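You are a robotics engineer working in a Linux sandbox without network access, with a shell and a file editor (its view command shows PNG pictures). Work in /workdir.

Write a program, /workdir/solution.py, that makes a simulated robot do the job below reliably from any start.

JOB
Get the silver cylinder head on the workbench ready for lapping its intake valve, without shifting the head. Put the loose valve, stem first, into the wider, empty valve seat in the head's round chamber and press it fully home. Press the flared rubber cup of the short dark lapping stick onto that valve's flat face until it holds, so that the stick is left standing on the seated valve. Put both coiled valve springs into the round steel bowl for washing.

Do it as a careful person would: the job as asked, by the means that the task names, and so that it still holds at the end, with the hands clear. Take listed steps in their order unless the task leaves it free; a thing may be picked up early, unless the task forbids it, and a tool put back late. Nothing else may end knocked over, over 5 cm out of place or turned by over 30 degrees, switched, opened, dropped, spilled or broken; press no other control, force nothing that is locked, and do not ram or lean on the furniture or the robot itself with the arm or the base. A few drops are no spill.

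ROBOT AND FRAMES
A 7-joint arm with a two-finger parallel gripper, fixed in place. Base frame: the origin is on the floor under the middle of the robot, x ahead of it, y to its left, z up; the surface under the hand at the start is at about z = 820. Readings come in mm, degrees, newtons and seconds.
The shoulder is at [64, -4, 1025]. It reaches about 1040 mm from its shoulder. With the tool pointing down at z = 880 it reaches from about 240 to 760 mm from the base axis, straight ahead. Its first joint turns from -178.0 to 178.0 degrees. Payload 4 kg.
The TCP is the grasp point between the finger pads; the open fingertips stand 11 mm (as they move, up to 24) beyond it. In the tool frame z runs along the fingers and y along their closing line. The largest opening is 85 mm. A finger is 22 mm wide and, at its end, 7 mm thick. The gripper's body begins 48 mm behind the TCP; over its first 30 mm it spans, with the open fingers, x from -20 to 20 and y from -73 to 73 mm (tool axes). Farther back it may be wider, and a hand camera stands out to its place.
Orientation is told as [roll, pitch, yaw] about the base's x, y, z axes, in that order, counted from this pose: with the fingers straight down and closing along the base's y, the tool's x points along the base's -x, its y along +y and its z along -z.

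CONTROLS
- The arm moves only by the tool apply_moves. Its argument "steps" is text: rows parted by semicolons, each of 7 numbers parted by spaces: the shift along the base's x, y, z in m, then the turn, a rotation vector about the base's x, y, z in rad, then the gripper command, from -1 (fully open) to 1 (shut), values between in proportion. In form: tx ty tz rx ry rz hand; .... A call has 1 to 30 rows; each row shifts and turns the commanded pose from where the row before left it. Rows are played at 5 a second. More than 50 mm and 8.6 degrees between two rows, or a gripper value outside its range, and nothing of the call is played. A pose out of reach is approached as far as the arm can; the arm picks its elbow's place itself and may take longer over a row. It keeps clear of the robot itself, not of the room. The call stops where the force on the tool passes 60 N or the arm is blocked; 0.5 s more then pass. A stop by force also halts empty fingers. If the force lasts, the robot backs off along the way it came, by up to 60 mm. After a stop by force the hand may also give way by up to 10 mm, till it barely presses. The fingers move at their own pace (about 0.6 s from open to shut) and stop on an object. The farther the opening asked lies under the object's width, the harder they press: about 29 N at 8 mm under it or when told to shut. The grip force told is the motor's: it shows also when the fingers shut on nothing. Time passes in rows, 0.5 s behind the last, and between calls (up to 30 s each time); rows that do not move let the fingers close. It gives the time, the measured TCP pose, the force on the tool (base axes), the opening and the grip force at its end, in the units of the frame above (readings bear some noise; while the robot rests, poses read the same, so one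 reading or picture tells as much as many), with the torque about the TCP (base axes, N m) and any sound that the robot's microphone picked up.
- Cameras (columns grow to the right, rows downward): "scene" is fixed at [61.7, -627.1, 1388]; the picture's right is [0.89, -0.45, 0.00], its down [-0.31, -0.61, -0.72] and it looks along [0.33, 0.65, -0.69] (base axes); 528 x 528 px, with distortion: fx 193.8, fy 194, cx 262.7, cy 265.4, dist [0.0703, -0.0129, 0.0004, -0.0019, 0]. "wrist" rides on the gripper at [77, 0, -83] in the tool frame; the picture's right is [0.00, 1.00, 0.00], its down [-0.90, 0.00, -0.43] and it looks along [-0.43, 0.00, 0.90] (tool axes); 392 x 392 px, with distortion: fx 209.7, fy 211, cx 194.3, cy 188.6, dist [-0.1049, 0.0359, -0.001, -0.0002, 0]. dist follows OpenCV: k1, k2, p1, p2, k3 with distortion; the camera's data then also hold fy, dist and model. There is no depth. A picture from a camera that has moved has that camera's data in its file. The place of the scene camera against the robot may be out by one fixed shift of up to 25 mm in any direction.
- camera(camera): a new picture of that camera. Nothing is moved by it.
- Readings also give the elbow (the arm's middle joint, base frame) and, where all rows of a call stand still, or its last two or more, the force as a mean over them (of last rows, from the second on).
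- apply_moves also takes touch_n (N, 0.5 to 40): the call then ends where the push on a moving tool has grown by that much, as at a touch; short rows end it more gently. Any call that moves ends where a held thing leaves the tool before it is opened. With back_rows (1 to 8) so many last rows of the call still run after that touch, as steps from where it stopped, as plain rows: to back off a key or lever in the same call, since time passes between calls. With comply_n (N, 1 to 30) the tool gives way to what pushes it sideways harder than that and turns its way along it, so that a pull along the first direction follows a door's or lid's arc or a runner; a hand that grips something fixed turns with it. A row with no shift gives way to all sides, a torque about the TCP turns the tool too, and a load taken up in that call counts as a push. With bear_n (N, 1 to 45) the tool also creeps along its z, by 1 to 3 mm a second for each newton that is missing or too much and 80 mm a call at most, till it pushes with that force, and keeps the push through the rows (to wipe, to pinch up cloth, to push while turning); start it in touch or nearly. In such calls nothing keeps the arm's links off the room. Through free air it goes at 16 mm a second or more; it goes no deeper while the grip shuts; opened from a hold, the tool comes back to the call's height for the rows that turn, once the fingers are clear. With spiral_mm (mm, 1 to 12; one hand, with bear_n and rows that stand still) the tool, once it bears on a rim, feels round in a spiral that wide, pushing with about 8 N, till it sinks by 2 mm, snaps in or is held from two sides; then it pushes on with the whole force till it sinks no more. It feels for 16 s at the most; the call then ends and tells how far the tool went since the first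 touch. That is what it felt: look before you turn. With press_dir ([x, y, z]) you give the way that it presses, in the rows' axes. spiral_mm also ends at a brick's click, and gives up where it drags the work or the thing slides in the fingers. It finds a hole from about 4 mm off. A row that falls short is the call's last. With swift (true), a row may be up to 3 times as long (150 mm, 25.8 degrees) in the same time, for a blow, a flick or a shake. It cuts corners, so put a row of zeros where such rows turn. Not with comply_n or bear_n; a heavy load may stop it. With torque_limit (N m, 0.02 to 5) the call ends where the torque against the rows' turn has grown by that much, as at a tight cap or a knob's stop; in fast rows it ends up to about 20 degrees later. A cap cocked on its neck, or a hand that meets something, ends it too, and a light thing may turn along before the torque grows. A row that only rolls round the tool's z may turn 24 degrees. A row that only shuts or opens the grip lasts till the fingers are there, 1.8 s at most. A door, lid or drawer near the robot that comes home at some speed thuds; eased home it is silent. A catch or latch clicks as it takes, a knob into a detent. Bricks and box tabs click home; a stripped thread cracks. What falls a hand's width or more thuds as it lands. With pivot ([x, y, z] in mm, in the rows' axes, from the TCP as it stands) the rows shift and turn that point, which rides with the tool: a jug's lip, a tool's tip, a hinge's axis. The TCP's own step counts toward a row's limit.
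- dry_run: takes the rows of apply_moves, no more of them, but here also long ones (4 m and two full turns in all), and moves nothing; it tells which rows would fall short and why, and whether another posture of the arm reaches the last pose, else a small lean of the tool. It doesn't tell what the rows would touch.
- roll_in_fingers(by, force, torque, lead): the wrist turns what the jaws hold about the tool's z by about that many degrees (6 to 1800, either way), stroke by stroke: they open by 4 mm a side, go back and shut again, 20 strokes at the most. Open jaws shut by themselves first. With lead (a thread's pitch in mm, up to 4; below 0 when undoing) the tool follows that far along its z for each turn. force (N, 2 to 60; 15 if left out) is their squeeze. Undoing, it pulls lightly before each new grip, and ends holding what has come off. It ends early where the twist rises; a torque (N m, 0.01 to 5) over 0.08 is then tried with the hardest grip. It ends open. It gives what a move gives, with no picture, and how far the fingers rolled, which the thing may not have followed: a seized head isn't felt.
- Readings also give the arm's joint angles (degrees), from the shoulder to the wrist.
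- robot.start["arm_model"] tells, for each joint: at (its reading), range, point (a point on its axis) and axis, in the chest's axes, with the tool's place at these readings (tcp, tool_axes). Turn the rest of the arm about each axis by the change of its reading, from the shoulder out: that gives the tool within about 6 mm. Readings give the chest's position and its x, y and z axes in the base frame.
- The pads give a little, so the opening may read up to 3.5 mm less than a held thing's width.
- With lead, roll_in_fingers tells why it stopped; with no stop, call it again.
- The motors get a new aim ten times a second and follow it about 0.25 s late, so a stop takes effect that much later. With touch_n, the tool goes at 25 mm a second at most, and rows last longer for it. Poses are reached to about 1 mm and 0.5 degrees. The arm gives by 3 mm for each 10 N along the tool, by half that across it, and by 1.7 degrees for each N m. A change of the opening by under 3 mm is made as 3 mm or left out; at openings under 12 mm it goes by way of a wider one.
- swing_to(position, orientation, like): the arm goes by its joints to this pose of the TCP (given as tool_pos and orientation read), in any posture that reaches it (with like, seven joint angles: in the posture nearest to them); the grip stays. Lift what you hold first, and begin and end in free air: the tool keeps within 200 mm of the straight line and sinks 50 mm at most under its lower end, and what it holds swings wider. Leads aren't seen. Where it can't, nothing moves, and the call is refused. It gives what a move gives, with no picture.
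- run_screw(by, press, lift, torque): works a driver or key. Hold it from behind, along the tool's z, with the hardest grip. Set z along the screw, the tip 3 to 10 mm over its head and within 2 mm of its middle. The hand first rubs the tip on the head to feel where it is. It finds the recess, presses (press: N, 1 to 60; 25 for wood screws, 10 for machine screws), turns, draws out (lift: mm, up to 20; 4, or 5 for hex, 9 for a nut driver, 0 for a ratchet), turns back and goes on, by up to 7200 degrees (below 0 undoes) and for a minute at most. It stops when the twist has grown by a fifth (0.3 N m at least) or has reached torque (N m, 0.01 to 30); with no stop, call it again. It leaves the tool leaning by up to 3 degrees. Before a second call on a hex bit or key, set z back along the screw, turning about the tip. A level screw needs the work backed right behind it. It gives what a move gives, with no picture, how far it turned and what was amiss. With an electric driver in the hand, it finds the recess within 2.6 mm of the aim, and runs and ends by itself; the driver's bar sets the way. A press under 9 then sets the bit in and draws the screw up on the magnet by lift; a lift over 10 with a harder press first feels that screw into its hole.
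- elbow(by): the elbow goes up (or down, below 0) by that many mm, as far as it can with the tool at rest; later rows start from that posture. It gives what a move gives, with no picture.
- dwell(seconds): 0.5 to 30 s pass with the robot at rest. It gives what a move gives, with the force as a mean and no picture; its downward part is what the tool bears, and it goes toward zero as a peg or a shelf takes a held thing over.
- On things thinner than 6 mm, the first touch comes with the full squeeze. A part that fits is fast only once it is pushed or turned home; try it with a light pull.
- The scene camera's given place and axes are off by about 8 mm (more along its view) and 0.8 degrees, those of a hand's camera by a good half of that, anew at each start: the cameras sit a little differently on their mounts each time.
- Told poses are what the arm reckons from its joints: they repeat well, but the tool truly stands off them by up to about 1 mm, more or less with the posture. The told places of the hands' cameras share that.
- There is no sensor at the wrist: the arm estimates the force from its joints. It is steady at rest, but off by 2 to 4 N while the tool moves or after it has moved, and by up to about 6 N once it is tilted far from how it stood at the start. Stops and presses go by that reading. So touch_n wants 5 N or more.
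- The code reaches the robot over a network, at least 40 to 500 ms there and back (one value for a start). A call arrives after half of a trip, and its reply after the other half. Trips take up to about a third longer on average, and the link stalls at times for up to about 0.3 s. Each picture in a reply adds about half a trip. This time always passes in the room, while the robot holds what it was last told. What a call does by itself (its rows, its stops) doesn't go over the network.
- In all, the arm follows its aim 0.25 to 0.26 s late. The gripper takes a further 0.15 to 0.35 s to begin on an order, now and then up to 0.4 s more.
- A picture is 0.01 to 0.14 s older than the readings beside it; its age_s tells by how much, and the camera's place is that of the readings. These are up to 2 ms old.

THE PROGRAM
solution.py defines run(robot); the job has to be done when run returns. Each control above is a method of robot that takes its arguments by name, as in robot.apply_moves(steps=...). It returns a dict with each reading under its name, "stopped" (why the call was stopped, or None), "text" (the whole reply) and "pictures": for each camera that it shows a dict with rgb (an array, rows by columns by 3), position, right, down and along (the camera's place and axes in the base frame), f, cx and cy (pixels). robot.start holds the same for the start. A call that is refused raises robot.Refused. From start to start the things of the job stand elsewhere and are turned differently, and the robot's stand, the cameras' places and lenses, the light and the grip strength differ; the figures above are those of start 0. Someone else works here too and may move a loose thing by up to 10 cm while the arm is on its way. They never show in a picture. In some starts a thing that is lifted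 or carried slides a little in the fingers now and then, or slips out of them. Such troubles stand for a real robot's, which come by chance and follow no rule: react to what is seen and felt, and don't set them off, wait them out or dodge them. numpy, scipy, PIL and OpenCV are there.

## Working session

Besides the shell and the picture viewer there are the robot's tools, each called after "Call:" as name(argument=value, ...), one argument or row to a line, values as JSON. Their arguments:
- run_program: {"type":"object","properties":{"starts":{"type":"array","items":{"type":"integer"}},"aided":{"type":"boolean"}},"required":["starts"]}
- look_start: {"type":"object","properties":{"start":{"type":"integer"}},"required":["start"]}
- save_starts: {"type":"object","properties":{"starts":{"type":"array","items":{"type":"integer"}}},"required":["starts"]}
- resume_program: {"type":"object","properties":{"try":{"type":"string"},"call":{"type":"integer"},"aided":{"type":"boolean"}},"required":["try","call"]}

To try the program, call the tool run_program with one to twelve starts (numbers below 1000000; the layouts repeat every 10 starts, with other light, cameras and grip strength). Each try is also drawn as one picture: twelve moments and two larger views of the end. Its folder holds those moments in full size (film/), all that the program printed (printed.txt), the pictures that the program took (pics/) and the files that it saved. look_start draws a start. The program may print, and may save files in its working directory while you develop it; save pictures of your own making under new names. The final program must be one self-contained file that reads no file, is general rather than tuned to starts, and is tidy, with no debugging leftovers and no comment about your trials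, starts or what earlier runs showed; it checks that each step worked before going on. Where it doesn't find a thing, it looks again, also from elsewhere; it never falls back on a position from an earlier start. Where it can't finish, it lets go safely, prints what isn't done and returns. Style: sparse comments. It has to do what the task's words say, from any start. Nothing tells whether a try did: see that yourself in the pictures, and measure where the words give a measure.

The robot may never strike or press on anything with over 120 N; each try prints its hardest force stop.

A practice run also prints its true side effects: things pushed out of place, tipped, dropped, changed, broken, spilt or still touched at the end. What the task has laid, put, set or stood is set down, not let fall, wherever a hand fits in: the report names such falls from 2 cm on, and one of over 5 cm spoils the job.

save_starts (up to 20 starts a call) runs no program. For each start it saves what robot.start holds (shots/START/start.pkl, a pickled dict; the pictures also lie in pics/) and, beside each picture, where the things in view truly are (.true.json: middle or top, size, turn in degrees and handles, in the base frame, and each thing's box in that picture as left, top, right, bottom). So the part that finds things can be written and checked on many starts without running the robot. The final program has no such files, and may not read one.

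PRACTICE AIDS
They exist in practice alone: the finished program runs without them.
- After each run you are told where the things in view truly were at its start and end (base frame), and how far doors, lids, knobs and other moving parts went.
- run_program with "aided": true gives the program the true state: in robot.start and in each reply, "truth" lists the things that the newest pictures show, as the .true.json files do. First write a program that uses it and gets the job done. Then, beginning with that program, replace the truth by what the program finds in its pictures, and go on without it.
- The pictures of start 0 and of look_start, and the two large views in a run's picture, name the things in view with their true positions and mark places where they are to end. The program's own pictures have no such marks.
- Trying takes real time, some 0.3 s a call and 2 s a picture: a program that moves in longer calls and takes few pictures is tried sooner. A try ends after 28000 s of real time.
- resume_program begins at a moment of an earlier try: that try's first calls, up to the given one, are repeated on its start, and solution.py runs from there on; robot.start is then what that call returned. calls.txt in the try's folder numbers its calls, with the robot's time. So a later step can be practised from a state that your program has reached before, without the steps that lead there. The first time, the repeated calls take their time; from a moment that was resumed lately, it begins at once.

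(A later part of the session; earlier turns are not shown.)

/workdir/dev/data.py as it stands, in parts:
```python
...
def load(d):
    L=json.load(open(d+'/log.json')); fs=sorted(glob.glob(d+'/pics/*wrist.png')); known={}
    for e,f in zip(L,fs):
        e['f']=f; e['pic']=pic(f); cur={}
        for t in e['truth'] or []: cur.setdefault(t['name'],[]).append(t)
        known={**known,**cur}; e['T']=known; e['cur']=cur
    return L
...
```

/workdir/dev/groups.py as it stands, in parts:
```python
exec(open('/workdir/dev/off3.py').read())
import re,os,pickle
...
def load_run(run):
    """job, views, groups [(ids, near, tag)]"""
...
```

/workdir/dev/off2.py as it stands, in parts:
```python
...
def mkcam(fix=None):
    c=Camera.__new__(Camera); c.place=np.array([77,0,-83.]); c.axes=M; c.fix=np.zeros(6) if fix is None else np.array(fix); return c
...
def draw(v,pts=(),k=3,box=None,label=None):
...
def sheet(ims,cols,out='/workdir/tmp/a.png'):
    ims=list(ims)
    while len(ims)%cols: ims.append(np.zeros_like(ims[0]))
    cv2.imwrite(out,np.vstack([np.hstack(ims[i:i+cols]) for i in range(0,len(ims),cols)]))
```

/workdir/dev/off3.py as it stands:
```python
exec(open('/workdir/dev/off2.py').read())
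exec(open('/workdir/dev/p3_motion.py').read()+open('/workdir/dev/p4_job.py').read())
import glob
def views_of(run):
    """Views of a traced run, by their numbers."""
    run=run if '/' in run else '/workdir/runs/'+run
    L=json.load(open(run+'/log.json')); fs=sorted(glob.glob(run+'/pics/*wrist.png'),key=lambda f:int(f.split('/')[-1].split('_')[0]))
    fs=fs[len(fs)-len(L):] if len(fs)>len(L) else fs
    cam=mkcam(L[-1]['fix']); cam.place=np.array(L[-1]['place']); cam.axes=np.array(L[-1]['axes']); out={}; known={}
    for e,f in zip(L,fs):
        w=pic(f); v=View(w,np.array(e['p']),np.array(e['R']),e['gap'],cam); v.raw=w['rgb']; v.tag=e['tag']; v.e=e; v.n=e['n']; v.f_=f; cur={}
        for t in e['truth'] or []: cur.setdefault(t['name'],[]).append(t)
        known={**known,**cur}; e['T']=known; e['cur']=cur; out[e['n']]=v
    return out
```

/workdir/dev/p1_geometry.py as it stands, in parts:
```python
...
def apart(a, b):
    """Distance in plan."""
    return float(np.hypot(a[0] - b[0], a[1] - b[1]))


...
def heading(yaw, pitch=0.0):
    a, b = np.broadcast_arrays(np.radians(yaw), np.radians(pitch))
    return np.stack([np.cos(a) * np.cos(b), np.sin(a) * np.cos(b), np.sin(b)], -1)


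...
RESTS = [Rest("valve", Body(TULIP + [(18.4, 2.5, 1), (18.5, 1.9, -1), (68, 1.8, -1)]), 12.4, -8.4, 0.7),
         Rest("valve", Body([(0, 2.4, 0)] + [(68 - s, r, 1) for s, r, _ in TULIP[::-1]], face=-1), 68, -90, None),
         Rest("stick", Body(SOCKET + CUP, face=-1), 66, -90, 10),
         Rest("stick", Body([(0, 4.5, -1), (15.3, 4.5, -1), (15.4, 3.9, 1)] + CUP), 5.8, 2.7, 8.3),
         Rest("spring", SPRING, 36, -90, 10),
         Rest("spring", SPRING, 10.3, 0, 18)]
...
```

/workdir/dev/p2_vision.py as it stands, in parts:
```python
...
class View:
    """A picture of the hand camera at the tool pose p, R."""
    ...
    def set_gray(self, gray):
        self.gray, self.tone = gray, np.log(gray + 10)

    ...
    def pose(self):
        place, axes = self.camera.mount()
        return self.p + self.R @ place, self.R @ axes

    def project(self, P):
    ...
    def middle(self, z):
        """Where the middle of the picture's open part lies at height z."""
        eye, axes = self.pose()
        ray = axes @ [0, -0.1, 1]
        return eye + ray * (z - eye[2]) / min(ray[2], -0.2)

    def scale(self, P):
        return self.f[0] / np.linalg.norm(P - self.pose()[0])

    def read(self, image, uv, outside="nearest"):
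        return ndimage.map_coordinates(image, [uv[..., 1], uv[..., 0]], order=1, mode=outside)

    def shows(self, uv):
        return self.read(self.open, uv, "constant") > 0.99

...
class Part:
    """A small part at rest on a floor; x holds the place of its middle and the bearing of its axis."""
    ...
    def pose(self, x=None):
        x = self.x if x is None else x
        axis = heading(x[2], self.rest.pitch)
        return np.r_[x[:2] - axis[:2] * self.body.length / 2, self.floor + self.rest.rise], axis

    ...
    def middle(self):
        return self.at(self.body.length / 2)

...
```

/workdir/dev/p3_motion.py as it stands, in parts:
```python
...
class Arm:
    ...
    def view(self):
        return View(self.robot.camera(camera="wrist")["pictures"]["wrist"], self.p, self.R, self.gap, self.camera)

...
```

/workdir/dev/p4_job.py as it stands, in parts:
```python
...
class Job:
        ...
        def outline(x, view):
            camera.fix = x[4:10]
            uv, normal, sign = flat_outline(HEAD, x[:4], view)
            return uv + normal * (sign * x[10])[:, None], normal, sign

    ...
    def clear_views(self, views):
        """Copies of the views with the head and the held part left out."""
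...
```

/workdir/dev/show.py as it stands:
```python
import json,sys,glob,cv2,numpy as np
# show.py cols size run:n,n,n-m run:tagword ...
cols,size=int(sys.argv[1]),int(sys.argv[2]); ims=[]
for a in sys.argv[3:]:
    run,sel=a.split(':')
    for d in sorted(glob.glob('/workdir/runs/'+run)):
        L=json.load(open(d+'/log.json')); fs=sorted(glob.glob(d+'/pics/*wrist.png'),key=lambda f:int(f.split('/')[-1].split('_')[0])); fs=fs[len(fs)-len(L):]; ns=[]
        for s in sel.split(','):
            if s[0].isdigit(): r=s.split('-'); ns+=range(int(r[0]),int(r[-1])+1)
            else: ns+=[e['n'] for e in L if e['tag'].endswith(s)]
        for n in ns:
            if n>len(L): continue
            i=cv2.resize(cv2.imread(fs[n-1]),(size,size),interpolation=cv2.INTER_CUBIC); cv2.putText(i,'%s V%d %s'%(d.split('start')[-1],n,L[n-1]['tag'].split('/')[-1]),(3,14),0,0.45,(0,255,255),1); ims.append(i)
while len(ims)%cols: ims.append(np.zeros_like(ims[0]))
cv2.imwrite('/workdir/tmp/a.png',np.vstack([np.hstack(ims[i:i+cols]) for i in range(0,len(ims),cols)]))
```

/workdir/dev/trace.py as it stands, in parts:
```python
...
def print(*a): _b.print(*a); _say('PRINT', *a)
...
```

```bash
cd /workdir; python3 dev/show.py 4 490 024_start102:20-23 024_start108:24,25 024_start100:stick_stands; grep -h "fit \[V.*, V.*stick" runs/02[24]*/trace.txt | cut -c1-120; grep -h "left the tool" -B1 runs/02[0-4]*/trace.txt | cut -c1-100
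```

```text
 232.4   fit [V24, V25] <stick/S [542.1 267.9 934.6   0. ] 0.56 err[ 0.1 -0.1 -0.4]>
 261.3   fit [V24, V25] <stick/S [541.6 269.2 935.6   0. ] 0.52 err[-0.4  1.2  0.6]>
 264.3   fit [V24, V25] <stick/S [577.2 303.7 934.5   0. ] 0.56 err[ 0.2 -0.3 -0.5]>
 261.4   fit [V24, V25] <stick/S [ 522.8 -192.9  935.1    0. ] 0.60 err[-0.2  1.1  0.1]>
 424.7   fit [V45, V46] <stick/S [ 523.  -193.1  934.4    0. ] 0.35 err[-0.  -0.1 -0.6]>
 248.6   fit [V24, V25] <stick/S [ 522.7 -193.7  935.1    0. ] 0.36 err[-0.3  0.3  0.1]>
 243.9   fit [V24, V25] <stick/S [ 523.1 -243.4  934.3    0. ] 0.59 err[ 0.1 -0.4 -0.7]>
 286.6   fit [V24, V25] <stick/S [ 523.5 -193.1  934.7    0. ] 0.42 err[ 0.5  0.9 -0.3]>
 284.4   fit [V27, V28] <stick/S [542.2 268.4 934.3   0. ] 0.56 err[ 0.2  0.4 -0.7]>
 275.4   fit [V24, V25] <stick/S [ 523.3 -243.5  934.1    0. ] 0.58 err[ 0.3 -0.5 -0.9]>
 285.0   fit [V27, V28] <stick/S [577.2 303.8 934.5   0. ] 0.57 err[ 0.2 -0.2 -0.5]>
 249.1   fit [V24, V25] <stick/S [ 522.9 -243.4  934.2    0. ] 0.50 err[-0.1 -0.4 -0.8]>
 227.8   fit [V23, V24] <stick/S [542.7 268.9 935.    0. ] 0.55 err[0.7 0.9 0. ]>
 265.1   fit [V24, V25] <stick/S [577.6 304.2 934.8   0. ] 0.55 err[ 0.6  0.2 -0.2]>
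 260.5   fit [V24, V25] <stick/S [ 524.4 -193.3  934.8    0. ] 0.34 err[ 1.4 -0.3 -0.2]>
 277.4   fit [V24, V25] <stick/S [ 522.7 -192.8  935.9    0. ] 0.43 err[-0.3  0.2  0.9]>
 241.5   fit [V24, V25] <stick/S [ 523.7 -193.3  934.8    0. ] 0.33 err[ 0.7  0.7 -0.2]>
 285.6   fit [V24, V25] <stick/S [ 523.2 -243.7  934.6    0. ] 0.50 err[ 0.2  0.3 -0.4]>
 272.2   fit [V24, V25] <stick/S [ 523.7 -192.8  933.9    0. ] 0.25 err[ 0.7  0.2 -1.1]>
 406.2   fit [V33, V34] <stick/S [542.2 268.6 935.3   0. ] 0.57 err[0.2 0.6 0.3]>
 318.5   fit [V28, V29] <stick/S [578.1 303.5 934.8   0. ] 0.51 err[ 1.1 -0.5 -0.2]>
 232.8   fit [V24, V25] <stick/S [577.5 304.1 934.4   0. ] 0.43 err[ 0.5  0.1 -0.6]>
  94.9  line_up [ -0.58 -13.13 -32.  ]
  96.5   !! [528.20, -330.00, 928.60] [0.20, 0.70, -0.40] 0.00 [stopped in row 4: the held thing lef
--
 124.9     = grip 0 -> None 24.70 [ 498.6 -327.1  847.5] R(163,-40.0)
 126.5    !! [498.50, -326.50, 892.60] [0.10, 0.30, -0.80] 0.00 [mean force: [-0.07, 0.58, -0.94], s
--
  92.1     = grip 0 -> None 24.40 [653.8 173.5 847.2] R(-156,-16.8)
  93.7    !! [654.20, 173.80, 893.10] [1.10, 0.20, 0.60] 0.00 [stopped in row 6: the held thing left
--
 224.1  line_up [ -0.58 -13.13  -8.5 ]
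 225.4   !! [763.40, 333.50, 985.20] [-1.40, -1.00, 0.00] 0.00 [stopped in row 4: the held thing lef
--
 184.8    = grip 0 -> None 24.40 [ 578.8 -375.6  849.1] R(159,-22.0)
 187.0   !! [578.40, -376.00, 894.10] [3.70, 0.30, 0.70] 0.00 [mean force: [3.16, 0.81, 1.23], stopp
--
 328.7     = grip 0 -> None 24.40 [ 620.7 -396.4  849.1] R(164,-27.0)
 330.5    !! [620.70, -396.60, 894.60] [1.70, -0.10, 0.70] 0.00 [mean force: [1.31, 0.62, 1.28], sto
--
 437.2     = grip 0 -> None 25.00 [756.6 286.2 848.4] R(-163,-26.9)
 438.5    !! [756.30, 286.40, 887.10] [-1.50, -0.90, -1.10] 0.00 [stopped in row 5: the held thing l
--
 812.0   = grasp -> True
 813.3 !! [704.80, 462.70, 938.00] [-3.00, 1.90, 0.80] 0.00 [mean force: [-2.61, 0.98, 0.35], stoppe
--
 198.0  line_up [ -0.58 -13.13  -8.5 ]
 205.2   !! [553.40, 297.70, 1003.00] [0.90, -0.70, 0.40] 0.00 [mean force: [0.78, -0.86, 0.33], sto
--
 103.8     = grip 0 -> None 24.40 [686.6 207.2 848.5] R(-156,-27.3)
 105.9    !! [686.10, 207.60, 893.80] [-0.50, -2.40, -0.60] 0.00 [mean force: [-0.58, -1.99, -0.4], 
```

View /workdir/tmp/a.png

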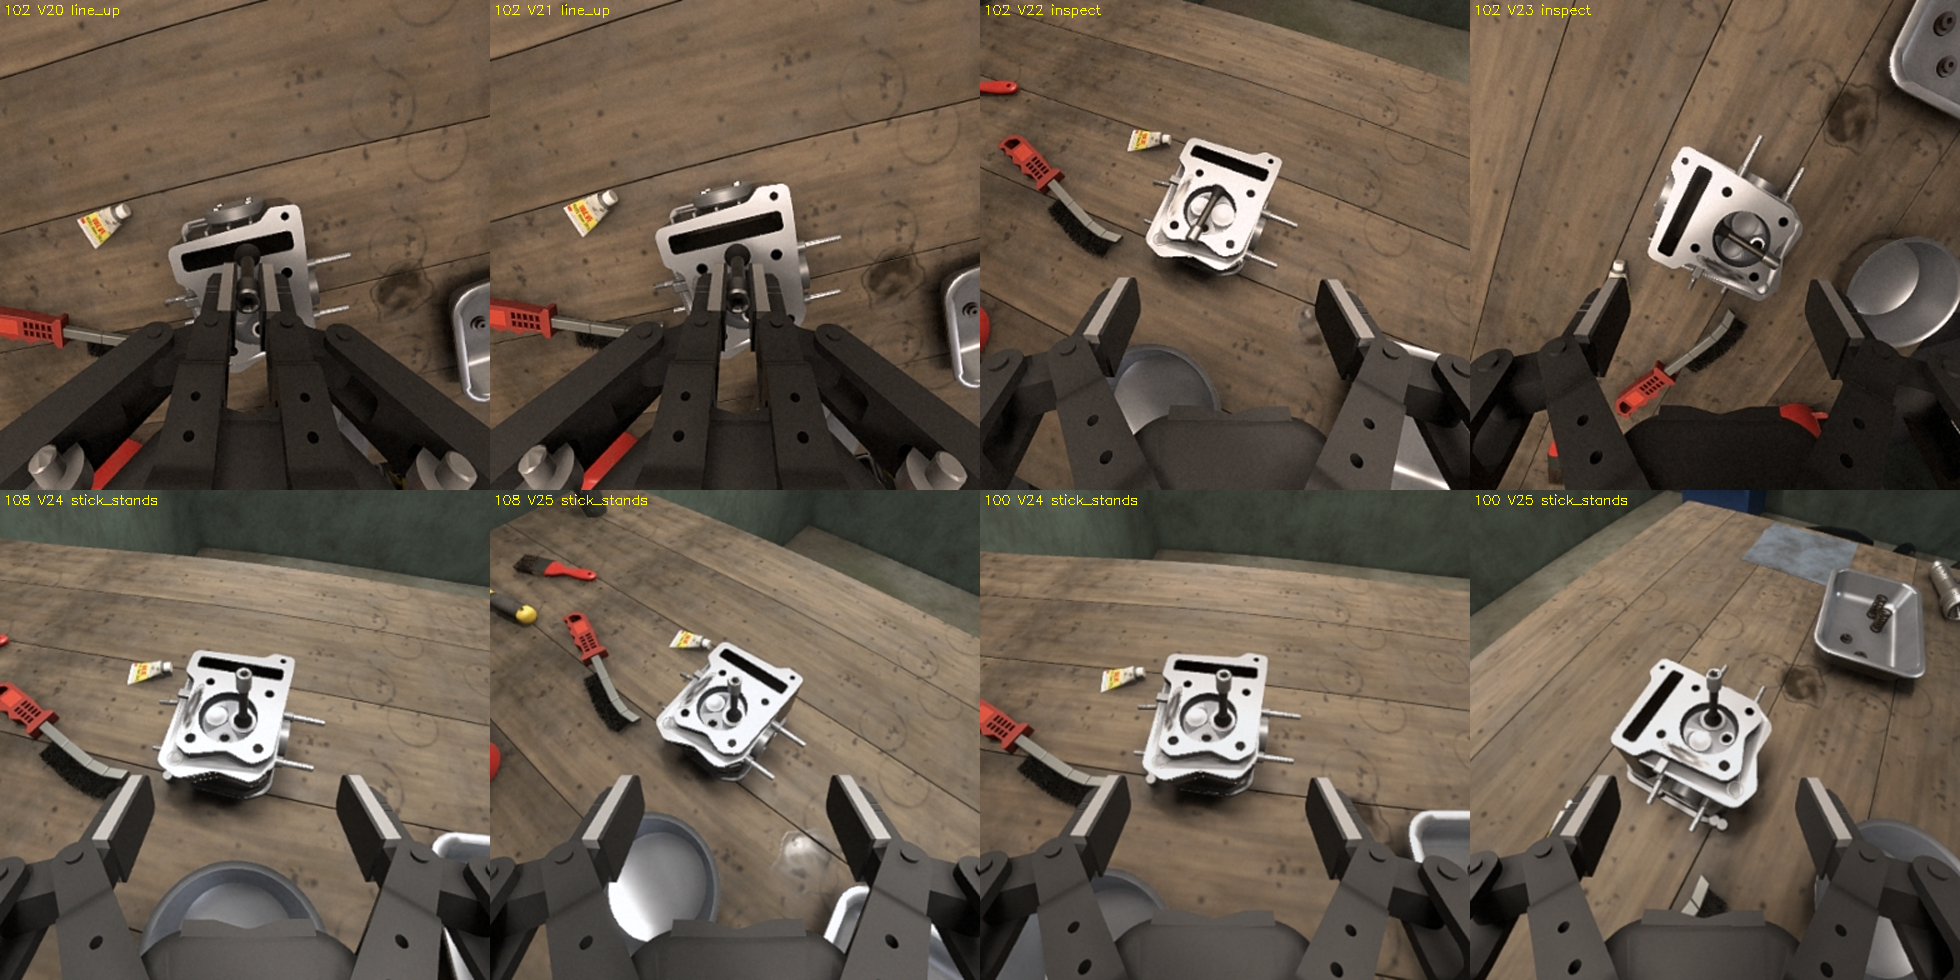

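```bash
cd /workdir
cat > tmp/c1.py <<'E'
import pickle,numpy as np
np.set_printoptions(precision=2,suppress=True,linewidth=200)
C=pickle.load(open('/workdir/tmp/cands.pkl','rb')); print(len(C))
names=['valveL','valveS','stickS','stickL','springS','springL']
for close in (True,False):
  print('close' if close else 'overview')
  for r in range(6):
    T=[];F=[];N=[]
    for g in C:
        if (g['near'] is not None)!=close: continue
        for p in g['parts']:
            if p['rest']==r: {'T':T,'F':F}.get(p['label'],N).append(p['score'])
    q=lambda a,qs:np.percentile(a,qs) if a else None
    print(' ',names[r],'T',len(T),q(T,[0,5,25,50,100]),'F',len(F),q(F,[50,90,99,100]),'near/other',len(N),q(N,[50,90,100]))
  for kind in('valve','stick','spring'):
    miss=[(g['run'][-2:],g['ids'],t['centre'],t['tilt']) for g in C if (g['near'] is not None)==close and g['kind']==kind and len(g['vis'])>sum(p['label']=='T' for p in g['parts']) for t in g['vis'][:1]]
    print('  missed',kind,len(miss),'of',sum(len(g['vis'])>0 for g in C if (g['near'] is not None)==close and g['kind']==kind),miss[:5])
E
python3 tmp/c1.py
```

```text
1101
close
  valveL T 84 [0.33 0.46 0.55 0.65 0.82] F 533 [0.18 0.32 0.41 0.43] near/other 97 [0.37 0.43 0.51]
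  valveS T 5 [0.49 0.53 0.7  0.76 0.84] F 1046 [0.2  0.33 0.44 0.52] near/other 307 [0.27 0.52 0.63]
  stickS T 100 [0.47 0.63 0.7  0.74 0.85] F 319 [0.19 0.27 0.3  0.33] near/other 138 [0.2  0.31 0.42]
  stickL T 77 [-0.37  0.27  0.4   0.49  0.62] F 946 [0.21 0.32 0.41 0.47] near/other 113 [0.22 0.34 0.46]
  springS T 116 [0.49 0.71 0.86 0.91 0.99] F 354 [0.35 0.48 0.71 0.73] near/other 136 [0.44 0.52 0.61]
  springL T 13 [0.76 0.76 0.81 0.87 0.92] F 776 [0.34 0.44 0.54 0.6 ] near/other 204 [0.39 0.47 0.63]
  missed valve 0 of 87 []
  missed stick 2 of 137 [('75', (65, 66), [573.0, -352.0, 828.0], 92), ('75', (67, 68), [573.0, -352.0, 828.0], 92)]
  missed spring 0 of 73 []
overview
  valveL T 38 [0.39 0.57 0.69 0.71 0.8 ] F 46 [0.33 0.44 0.47 0.48] near/other 5 [0.45 0.47 0.47]
  valveS T 7 [0.26 0.35 0.64 0.76 0.88] F 420 [0.32 0.49 0.55 0.61] near/other 104 [0.36 0.53 0.7 ]
  stickS T 43 [0.62 0.67 0.76 0.79 0.92] F 57 [0.28 0.37 0.39 0.39] near/other 12 [0.32 0.46 0.48]
  stickL T 10 [0.33 0.33 0.34 0.38 0.49] F 405 [0.3  0.42 0.49 0.57] near/other 10 [0.23 0.35 0.35]
  springS T 124 [0.55 0.6  0.67 0.7  0.94] F 77 [0.59 0.64 0.67 0.68] near/other 12 [0.53 0.61 0.61]
  springL T 3 [0.65 0.65 0.68 0.72 0.75] F 219 [0.51 0.63 0.68 0.7 ] near/other 3 [0.58 0.63 0.64]
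  missed valve 2 of 47 [('79', (38, 39, 40, 41, 42, 43), [788.0, 288.0, 828.0], 81), ('75', (38, 39, 40, 41, 42, 43), [771.0, -430.0, 828.0], 81)]
  missed stick 5 of 58 [('75', (56, 57, 58, 59, 60, 61), [712.0, -317.0, 828.0], 92), ('74', (61, 62, 63, 64, 65, 66), [631.0, -286.0, 828.0], 92), ('71', (84, 85, 86, 87, 88), [780.0, 330.0, 828.0], 92), ('70', (56, 57, 58, 59, 60, 61), [738.0, -391.0, 828.0], 92), ('49', (33, 34, 35, 36), [774.0, 262.0, 828.0], 92)]
  missed spring 2 of 66 [('70', (15, 16, 17, 18, 19, 20), [390.0, -620.0, 840.0], 0), ('42', (35, 36, 37, 38, 39, 40), [714.0, -92.0, 840.0], 0)]
```

```bash
cd /workdir; cat > dev/cview.py <<'E'
exec(open('/workdir/dev/groups.py').read())
C=pickle.load(open('/workdir/tmp/cands.pkl','rb')); _R={}
def getrun(run):
    if run not in _R:
        if len(_R)>1: _R.pop(next(iter(_R)))
        _R[run]=load_run(run)
    return _R[run]
def mkpart(p):
    q=Part(RESTS[p['rest']],p['x'],p['floor']); q.score=p['score']; return q
def crops(items,k=3,h=32,dots=False):
    out={}
    for i,(g,p,lab) in sorted(enumerate(items),key=lambda t:t[1][0]['run']):
        job,Vs,_=getrun(g['run']); q=mkpart(p); row=[]
        vs=[Vs[n] for n in g['ids'] if Vs[n].shows(Vs[n].project(q.middle[None]))[0]][:2]
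        for v in (vs+vs+[Vs[g['ids'][0]]]*2)[:2]:
            uv,n,s=q.body.outline(*q.pose(),v)
            row.append(draw(v,[(uv[~np.isnan(s)][::3],(0,255,0))] if dots else (),k=k,box=(v.project(q.middle),h),label='%s/%d %s'%(g['run'][-2:],v.n,lab)))
        out[i]=np.vstack(row)
    return [out[i] for i in range(len(items))]
E
cat > tmp/c2.py <<'E'
exec(open('/workdir/dev/cview.py').read())
def pick(r,lab,n,rev):
    L=sorted([(g,p) for g in C if g['near'] is not None for p in g['parts'] if p['rest']==r and p['label']==lab],key=lambda t:t[1]['score'],reverse=rev); out=[]
    for g,p in L:
        if all(g['run']!=h['run'] or apart(p['x'],q['x'])>20 for h,q,_ in out): out.append((g,p,'%s %.2f'%(lab,p['score'])))
    return out[:n]
sheet(crops(pick(3,'T',10,False)+pick(3,'F',10,True)+pick(0,'T',5,False)+pick(0,'F',5,True)),10)
E
python3 tmp/c2.py
```

```text
(no output)
```

View /workdir/tmp/a.png

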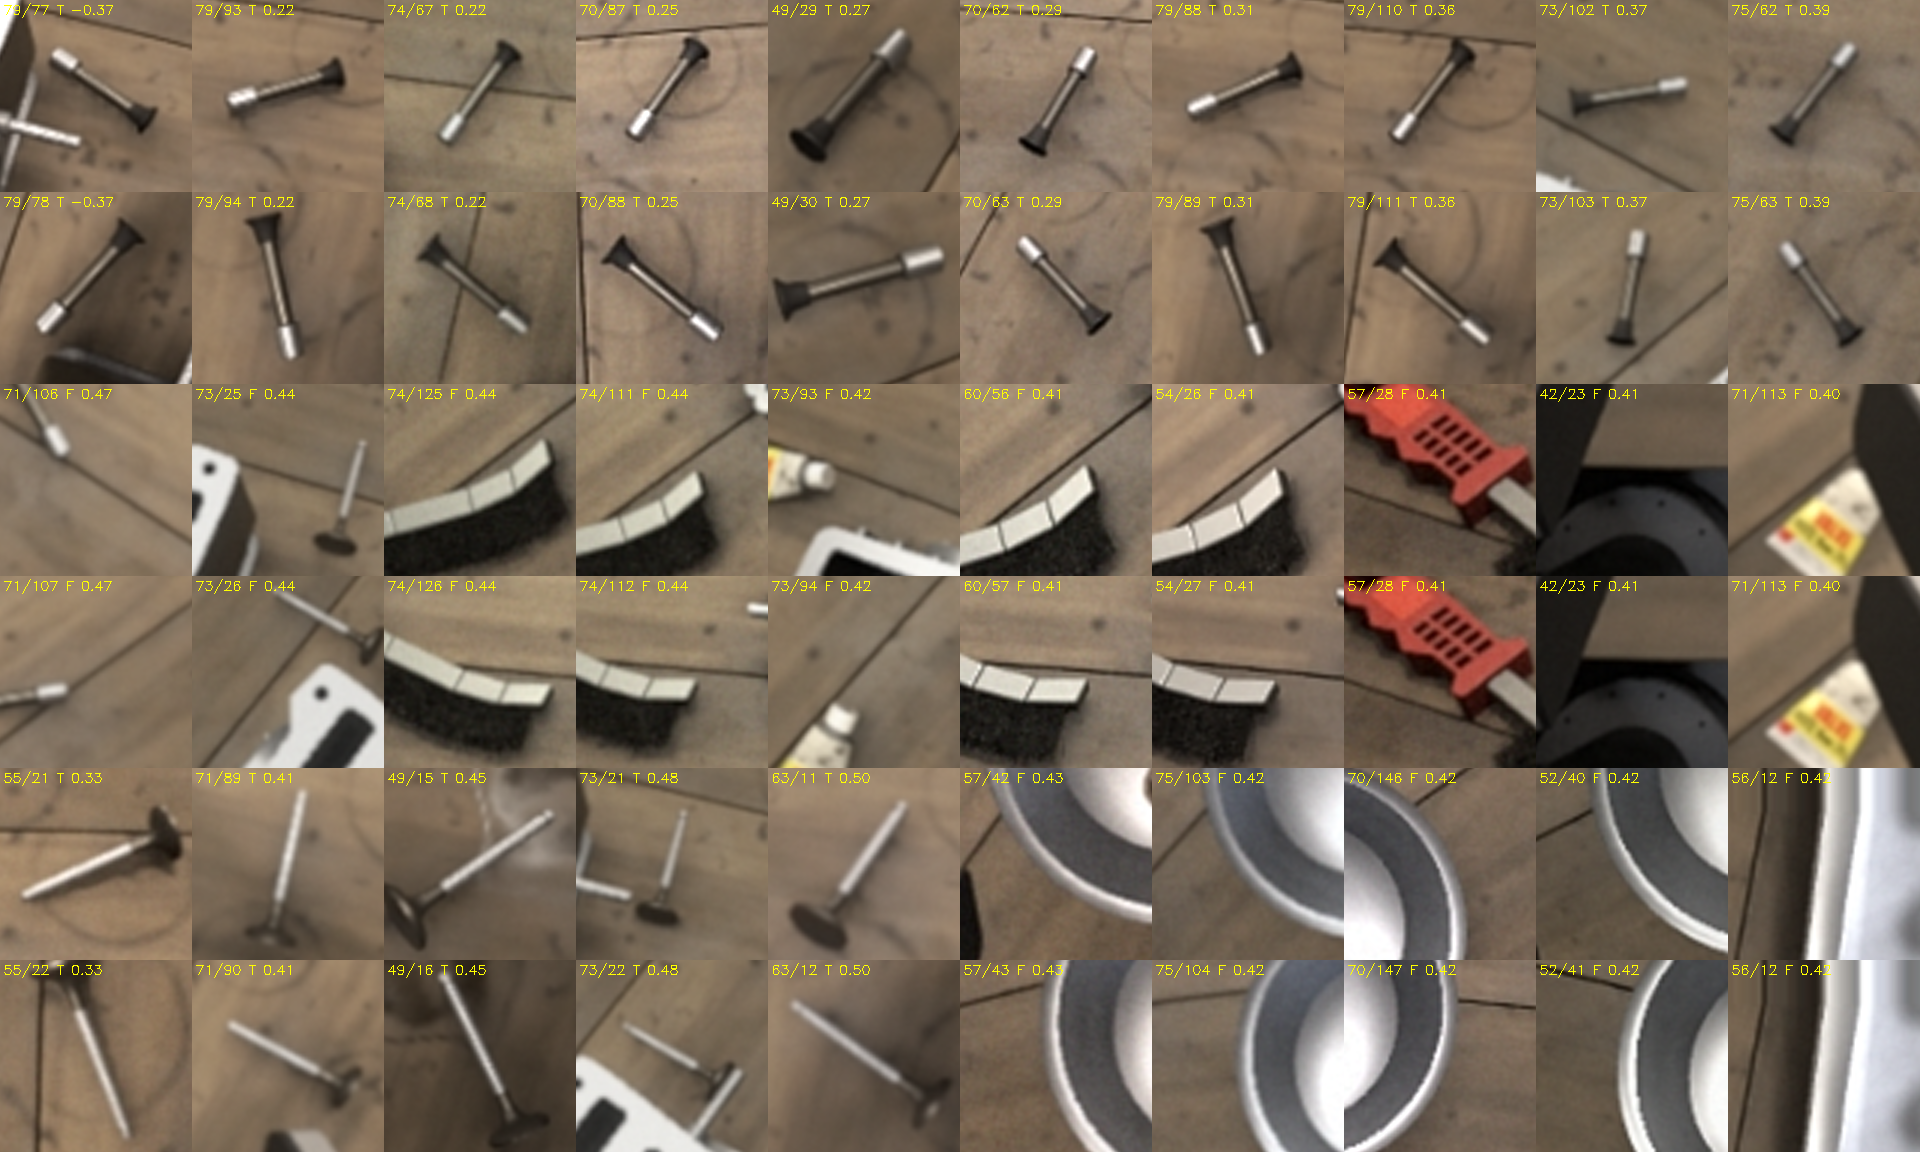

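```bash
cd /workdir; cat > tmp/c3.py <<'E'
exec(open('/workdir/dev/cview.py').read())
# cache small crops for all candidates with a score worth thinking about
out=[]
for g in sorted(C,key=lambda g:g['run']):
    job,Vs,_=getrun(g['run']); views=job.clear_views([Vs[n] for n in g['ids']])
    for p in g['parts']:
        if p['label']=='T' or p['score']>(0.26 if p['rest']<4 else 0.4):
            q=mkpart(p); vs=[]
            for v in views:
                uv=v.project(q.middle)
                if not (0<uv[0]<392 and 0<uv[1]<392): continue
                h=int(v.scale(q.middle)*50)+8; x0,y0=max(0,int(uv[0])-h),max(0,int(uv[1])-h); sl=np.s_[y0:int(uv[1])+h,x0:int(uv[0])+h]
                vs.append(dict(n=v.n,raw=v.raw[sl].copy(),open=v.open[sl].astype(np.uint8),c=v.c-[x0,y0],f=v.f,dist=v.dist,p=v.p,R=v.R,cam=(v.camera.place,v.camera.axes,v.camera.fix)))
            out.append(dict(p,run=g['run'],close=g['near'] is not None,views=vs,nv=len(views),gid=g['ids']))
pickle.dump(out,open('/workdir/tmp/crops.pkl','wb')); print(len(out))
E
time python3 tmp/c3.py; ls -la tmp/crops.pkl
cat > dev/cropset.py <<'E'
exec(open('/workdir/dev/off3.py').read())
import pickle
def mkview(d):
    v=View.__new__(View); v.p,v.R,v.f,v.c,v.dist=d['p'],d['R'],d['f'],d['c'],d['dist']; v.camera=mkcam(d['cam'][2]); v.camera.place,v.camera.axes=d['cam'][:2]
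    v.raw=d['raw']; v.rgb=cv2.GaussianBlur(d['raw'].astype(np.float32),(0,0),0.6); v.set_gray(v.rgb.mean(2)); v.open=d['open'].astype(np.float32); v.n=d['n']; return v
K=pickle.load(open('/workdir/tmp/crops.pkl','rb'))
RN=['valveL','valveS','stickS','stickL','springS','springL']
def mkpart(p):
    q=Part(RESTS[p['rest']],p['x'],p['floor']); q.score=p['score']; return q
def report(key):
    for close in (True,False):
        for r in range(6):
            g=lambda lab:[p[key] for p in K if p['rest']==r and p['close']==close and p['label'] in lab and key in p]
            q=lambda a,qs:np.percentile(a,qs) if a else None
            T,F,N=g(('T',)),g(('F','other')),g(('near',))
            print('close' if close else 'wide ','%-7s'%RN[r],'T %3d'%len(T),q(T,[0,3,10,50]),'F %3d'%len(F),q(F,[50,90,98,100]),'near',q(N,[50,100]))
def pick(key,r,lab,n,rev,close=True):
    out=[]
    for p in sorted([p for p in K if p['rest']==r and p['label'] in lab and p['close']==close and key in p],key=lambda p:p[key],reverse=rev):
        if all(p['run']!=q['run'] or apart(p['x'],q['x'])>20 for q in out): out.append(p)
    return out[:n]
def crops(ps,key,k=3,h=32,dots=True):
    ims=[]
    for p in ps:
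        q=mkpart(p); row=[]
        for d in (p['views']*2)[:2]:
            v=mkview(d); uv,n,s=q.body.outline(*q.pose(),v)
            row.append(draw(v,[(uv[~np.isnan(s)][::4],(0,255,0))] if dots else (),k=k,box=(v.project(q.middle),h),label='%s/%d %s %.2f'%(p['run'][-2:],v.n,p['label'],p[key])))
        ims.append(np.vstack(row))
    return ims
E
cat > tmp/c4.py <<'E'
exec(open('/workdir/dev/cropset.py').read())
SH={0:[(0,-0.7),(18.4,0.6)],1:[(0,0.3),(48,-0.7)],2:[(0,0.0),(15.35,-0.7),(54,-0.9)],3:[(0,0.6),(15.35,-0.45),(54,-0.9)],4:[(0,-0.8)],5:[(0,-0.8)]}
def likeness(part,view,r,margin=5):
    body=part.body; top,axis=part.pose(); eye=view.pose()[0]
    around=heading(np.arange(0,360,20))[:,:2]@np.linalg.svd(axis[None])[2][1:]
    rims=view.project(top+body.s[:,None,None]*axis+body.r[:,None,None]*around)
    pad=int(margin*view.scale(part.middle))+2
    low=np.floor(rims.min((0,1))).astype(int)-pad; size=np.ceil(rims.max((0,1))).astype(int)+pad-low
    k=3; T=np.zeros((size[1]*k,size[0]*k),np.float32); M=T.copy()
    mids=(body.s[1:]+body.s[:-1])/2
    for i in np.argsort(-np.linalg.norm(top+mids[:,None]*axis-eye,axis=1)):
        hull=cv2.convexHull(np.round(((rims[i:i+2].reshape(-1,2)-low+0.5)*k-0.5)*8).astype(np.int32))
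        shade=[t for s,t in SH[r] if s<=mids[i]][-1]
        cv2.fillConvexPoly(T,hull,shade,8,3); cv2.fillConvexPoly(M,hull,1,8,3)
    T,M=(cv2.resize(a,tuple(size),interpolation=cv2.INTER_AREA) for a in (T,M)); T=cv2.GaussianBlur(T,(0,0),0.9)
    W=cv2.dilate((M>0.3).astype(np.uint8),cv2.getStructuringElement(2,(2*pad+1,2*pad+1)))>0
    uv=np.argwhere(W)[:,::-1]+low; seen=view.shows(uv.astype(float))
    if (seen*M[W]).sum()<0.75*M.sum(): return None
    I=view.read(view.tone,uv[seen].astype(float)); t=T[W][seen]; m=M[W][seen]
    bg=np.median(I[m<0.02]) if (m<0.02).any() else I.mean()
    e=np.clip(I-bg,-1,0.7)
    ncc=(e@t)/np.sqrt((t@t)*(e@e+0.1**2*len(e)))
    return ncc
for p in K:
    q=mkpart(p); m=[a for a in (likeness(q,mkview(d),p['rest']) for d in p['views']) if a is not None]
    p['ncc']=sum(m)/(len(m)+0.3*(len(m)<2)+1e-9)
report('ncc')
sheet(crops(pick('ncc',3,'T',5,False)+pick('ncc',3,('F','other'),5,True)+pick('ncc',0,'T',5,False)+pick('ncc',0,('F','other'),5,True)+pick('ncc',4,'T',3,False)+pick('ncc',4,('F','other'),4,True)+pick('ncc',5,('F','other'),3,True),'ncc'),10)
E
time python3 tmp/c4.py
```

```text
3142
-rw-r--r-- 1 agent agent 161708176 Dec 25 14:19 tmp/crops.pkl
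close valveL  T  84 [0.6  0.65 0.71 0.79] F 163 [0.45 0.56 0.62 0.66] near None
close valveS  T   5 [0.39 0.41 0.46 0.57] F 413 [0.37 0.57 0.65 0.73] near [0.43 0.72]
close stickS  T 100 [0.67 0.81 0.86 0.87] F  78 [0.44 0.71 0.73 0.74] near [0.7 0.7]
close stickL  T  77 [0.39 0.48 0.53 0.63] F 280 [0.32 0.47 0.58 0.75] near [0.76 0.79]
close springS T 116 [0.62 0.78 0.85 0.92] F 202 [0.66 0.75 0.85 0.87] near None
close springL T  13 [0.85 0.85 0.86 0.89] F 273 [0.61 0.78 0.8  0.83] near None
wide  valveL  T  38 [0.69 0.78 0.79 0.85] F  47 [0.49 0.58 0.65 0.67] near None
wide  valveS  T   7 [0.43 0.44 0.47 0.63] F 400 [0.42 0.64 0.76 0.81] near [0.73 0.77]
wide  stickS  T  43 [0.85 0.87 0.88 0.88] F  44 [0.44 0.63 0.78 0.82] near None
wide  stickL  T  10 [0.   0.1  0.32 0.42] F 283 [0.42 0.54 0.57 0.67] near [0.69 0.75]
wide  springS T 124 [0.64 0.68 0.69 0.72] F  77 [0.74 0.79 0.81 0.83] near None
wide  springL T   3 [0.62 0.63 0.64 0.72] F 215 [0.68 0.84 0.86 0.87] near [0.67 0.67]
real	0m45.138s
user	0m38.533s
sys	0m6.294s

real	0m12.651s
user	0m12.617s
sys	0m0.228s
```

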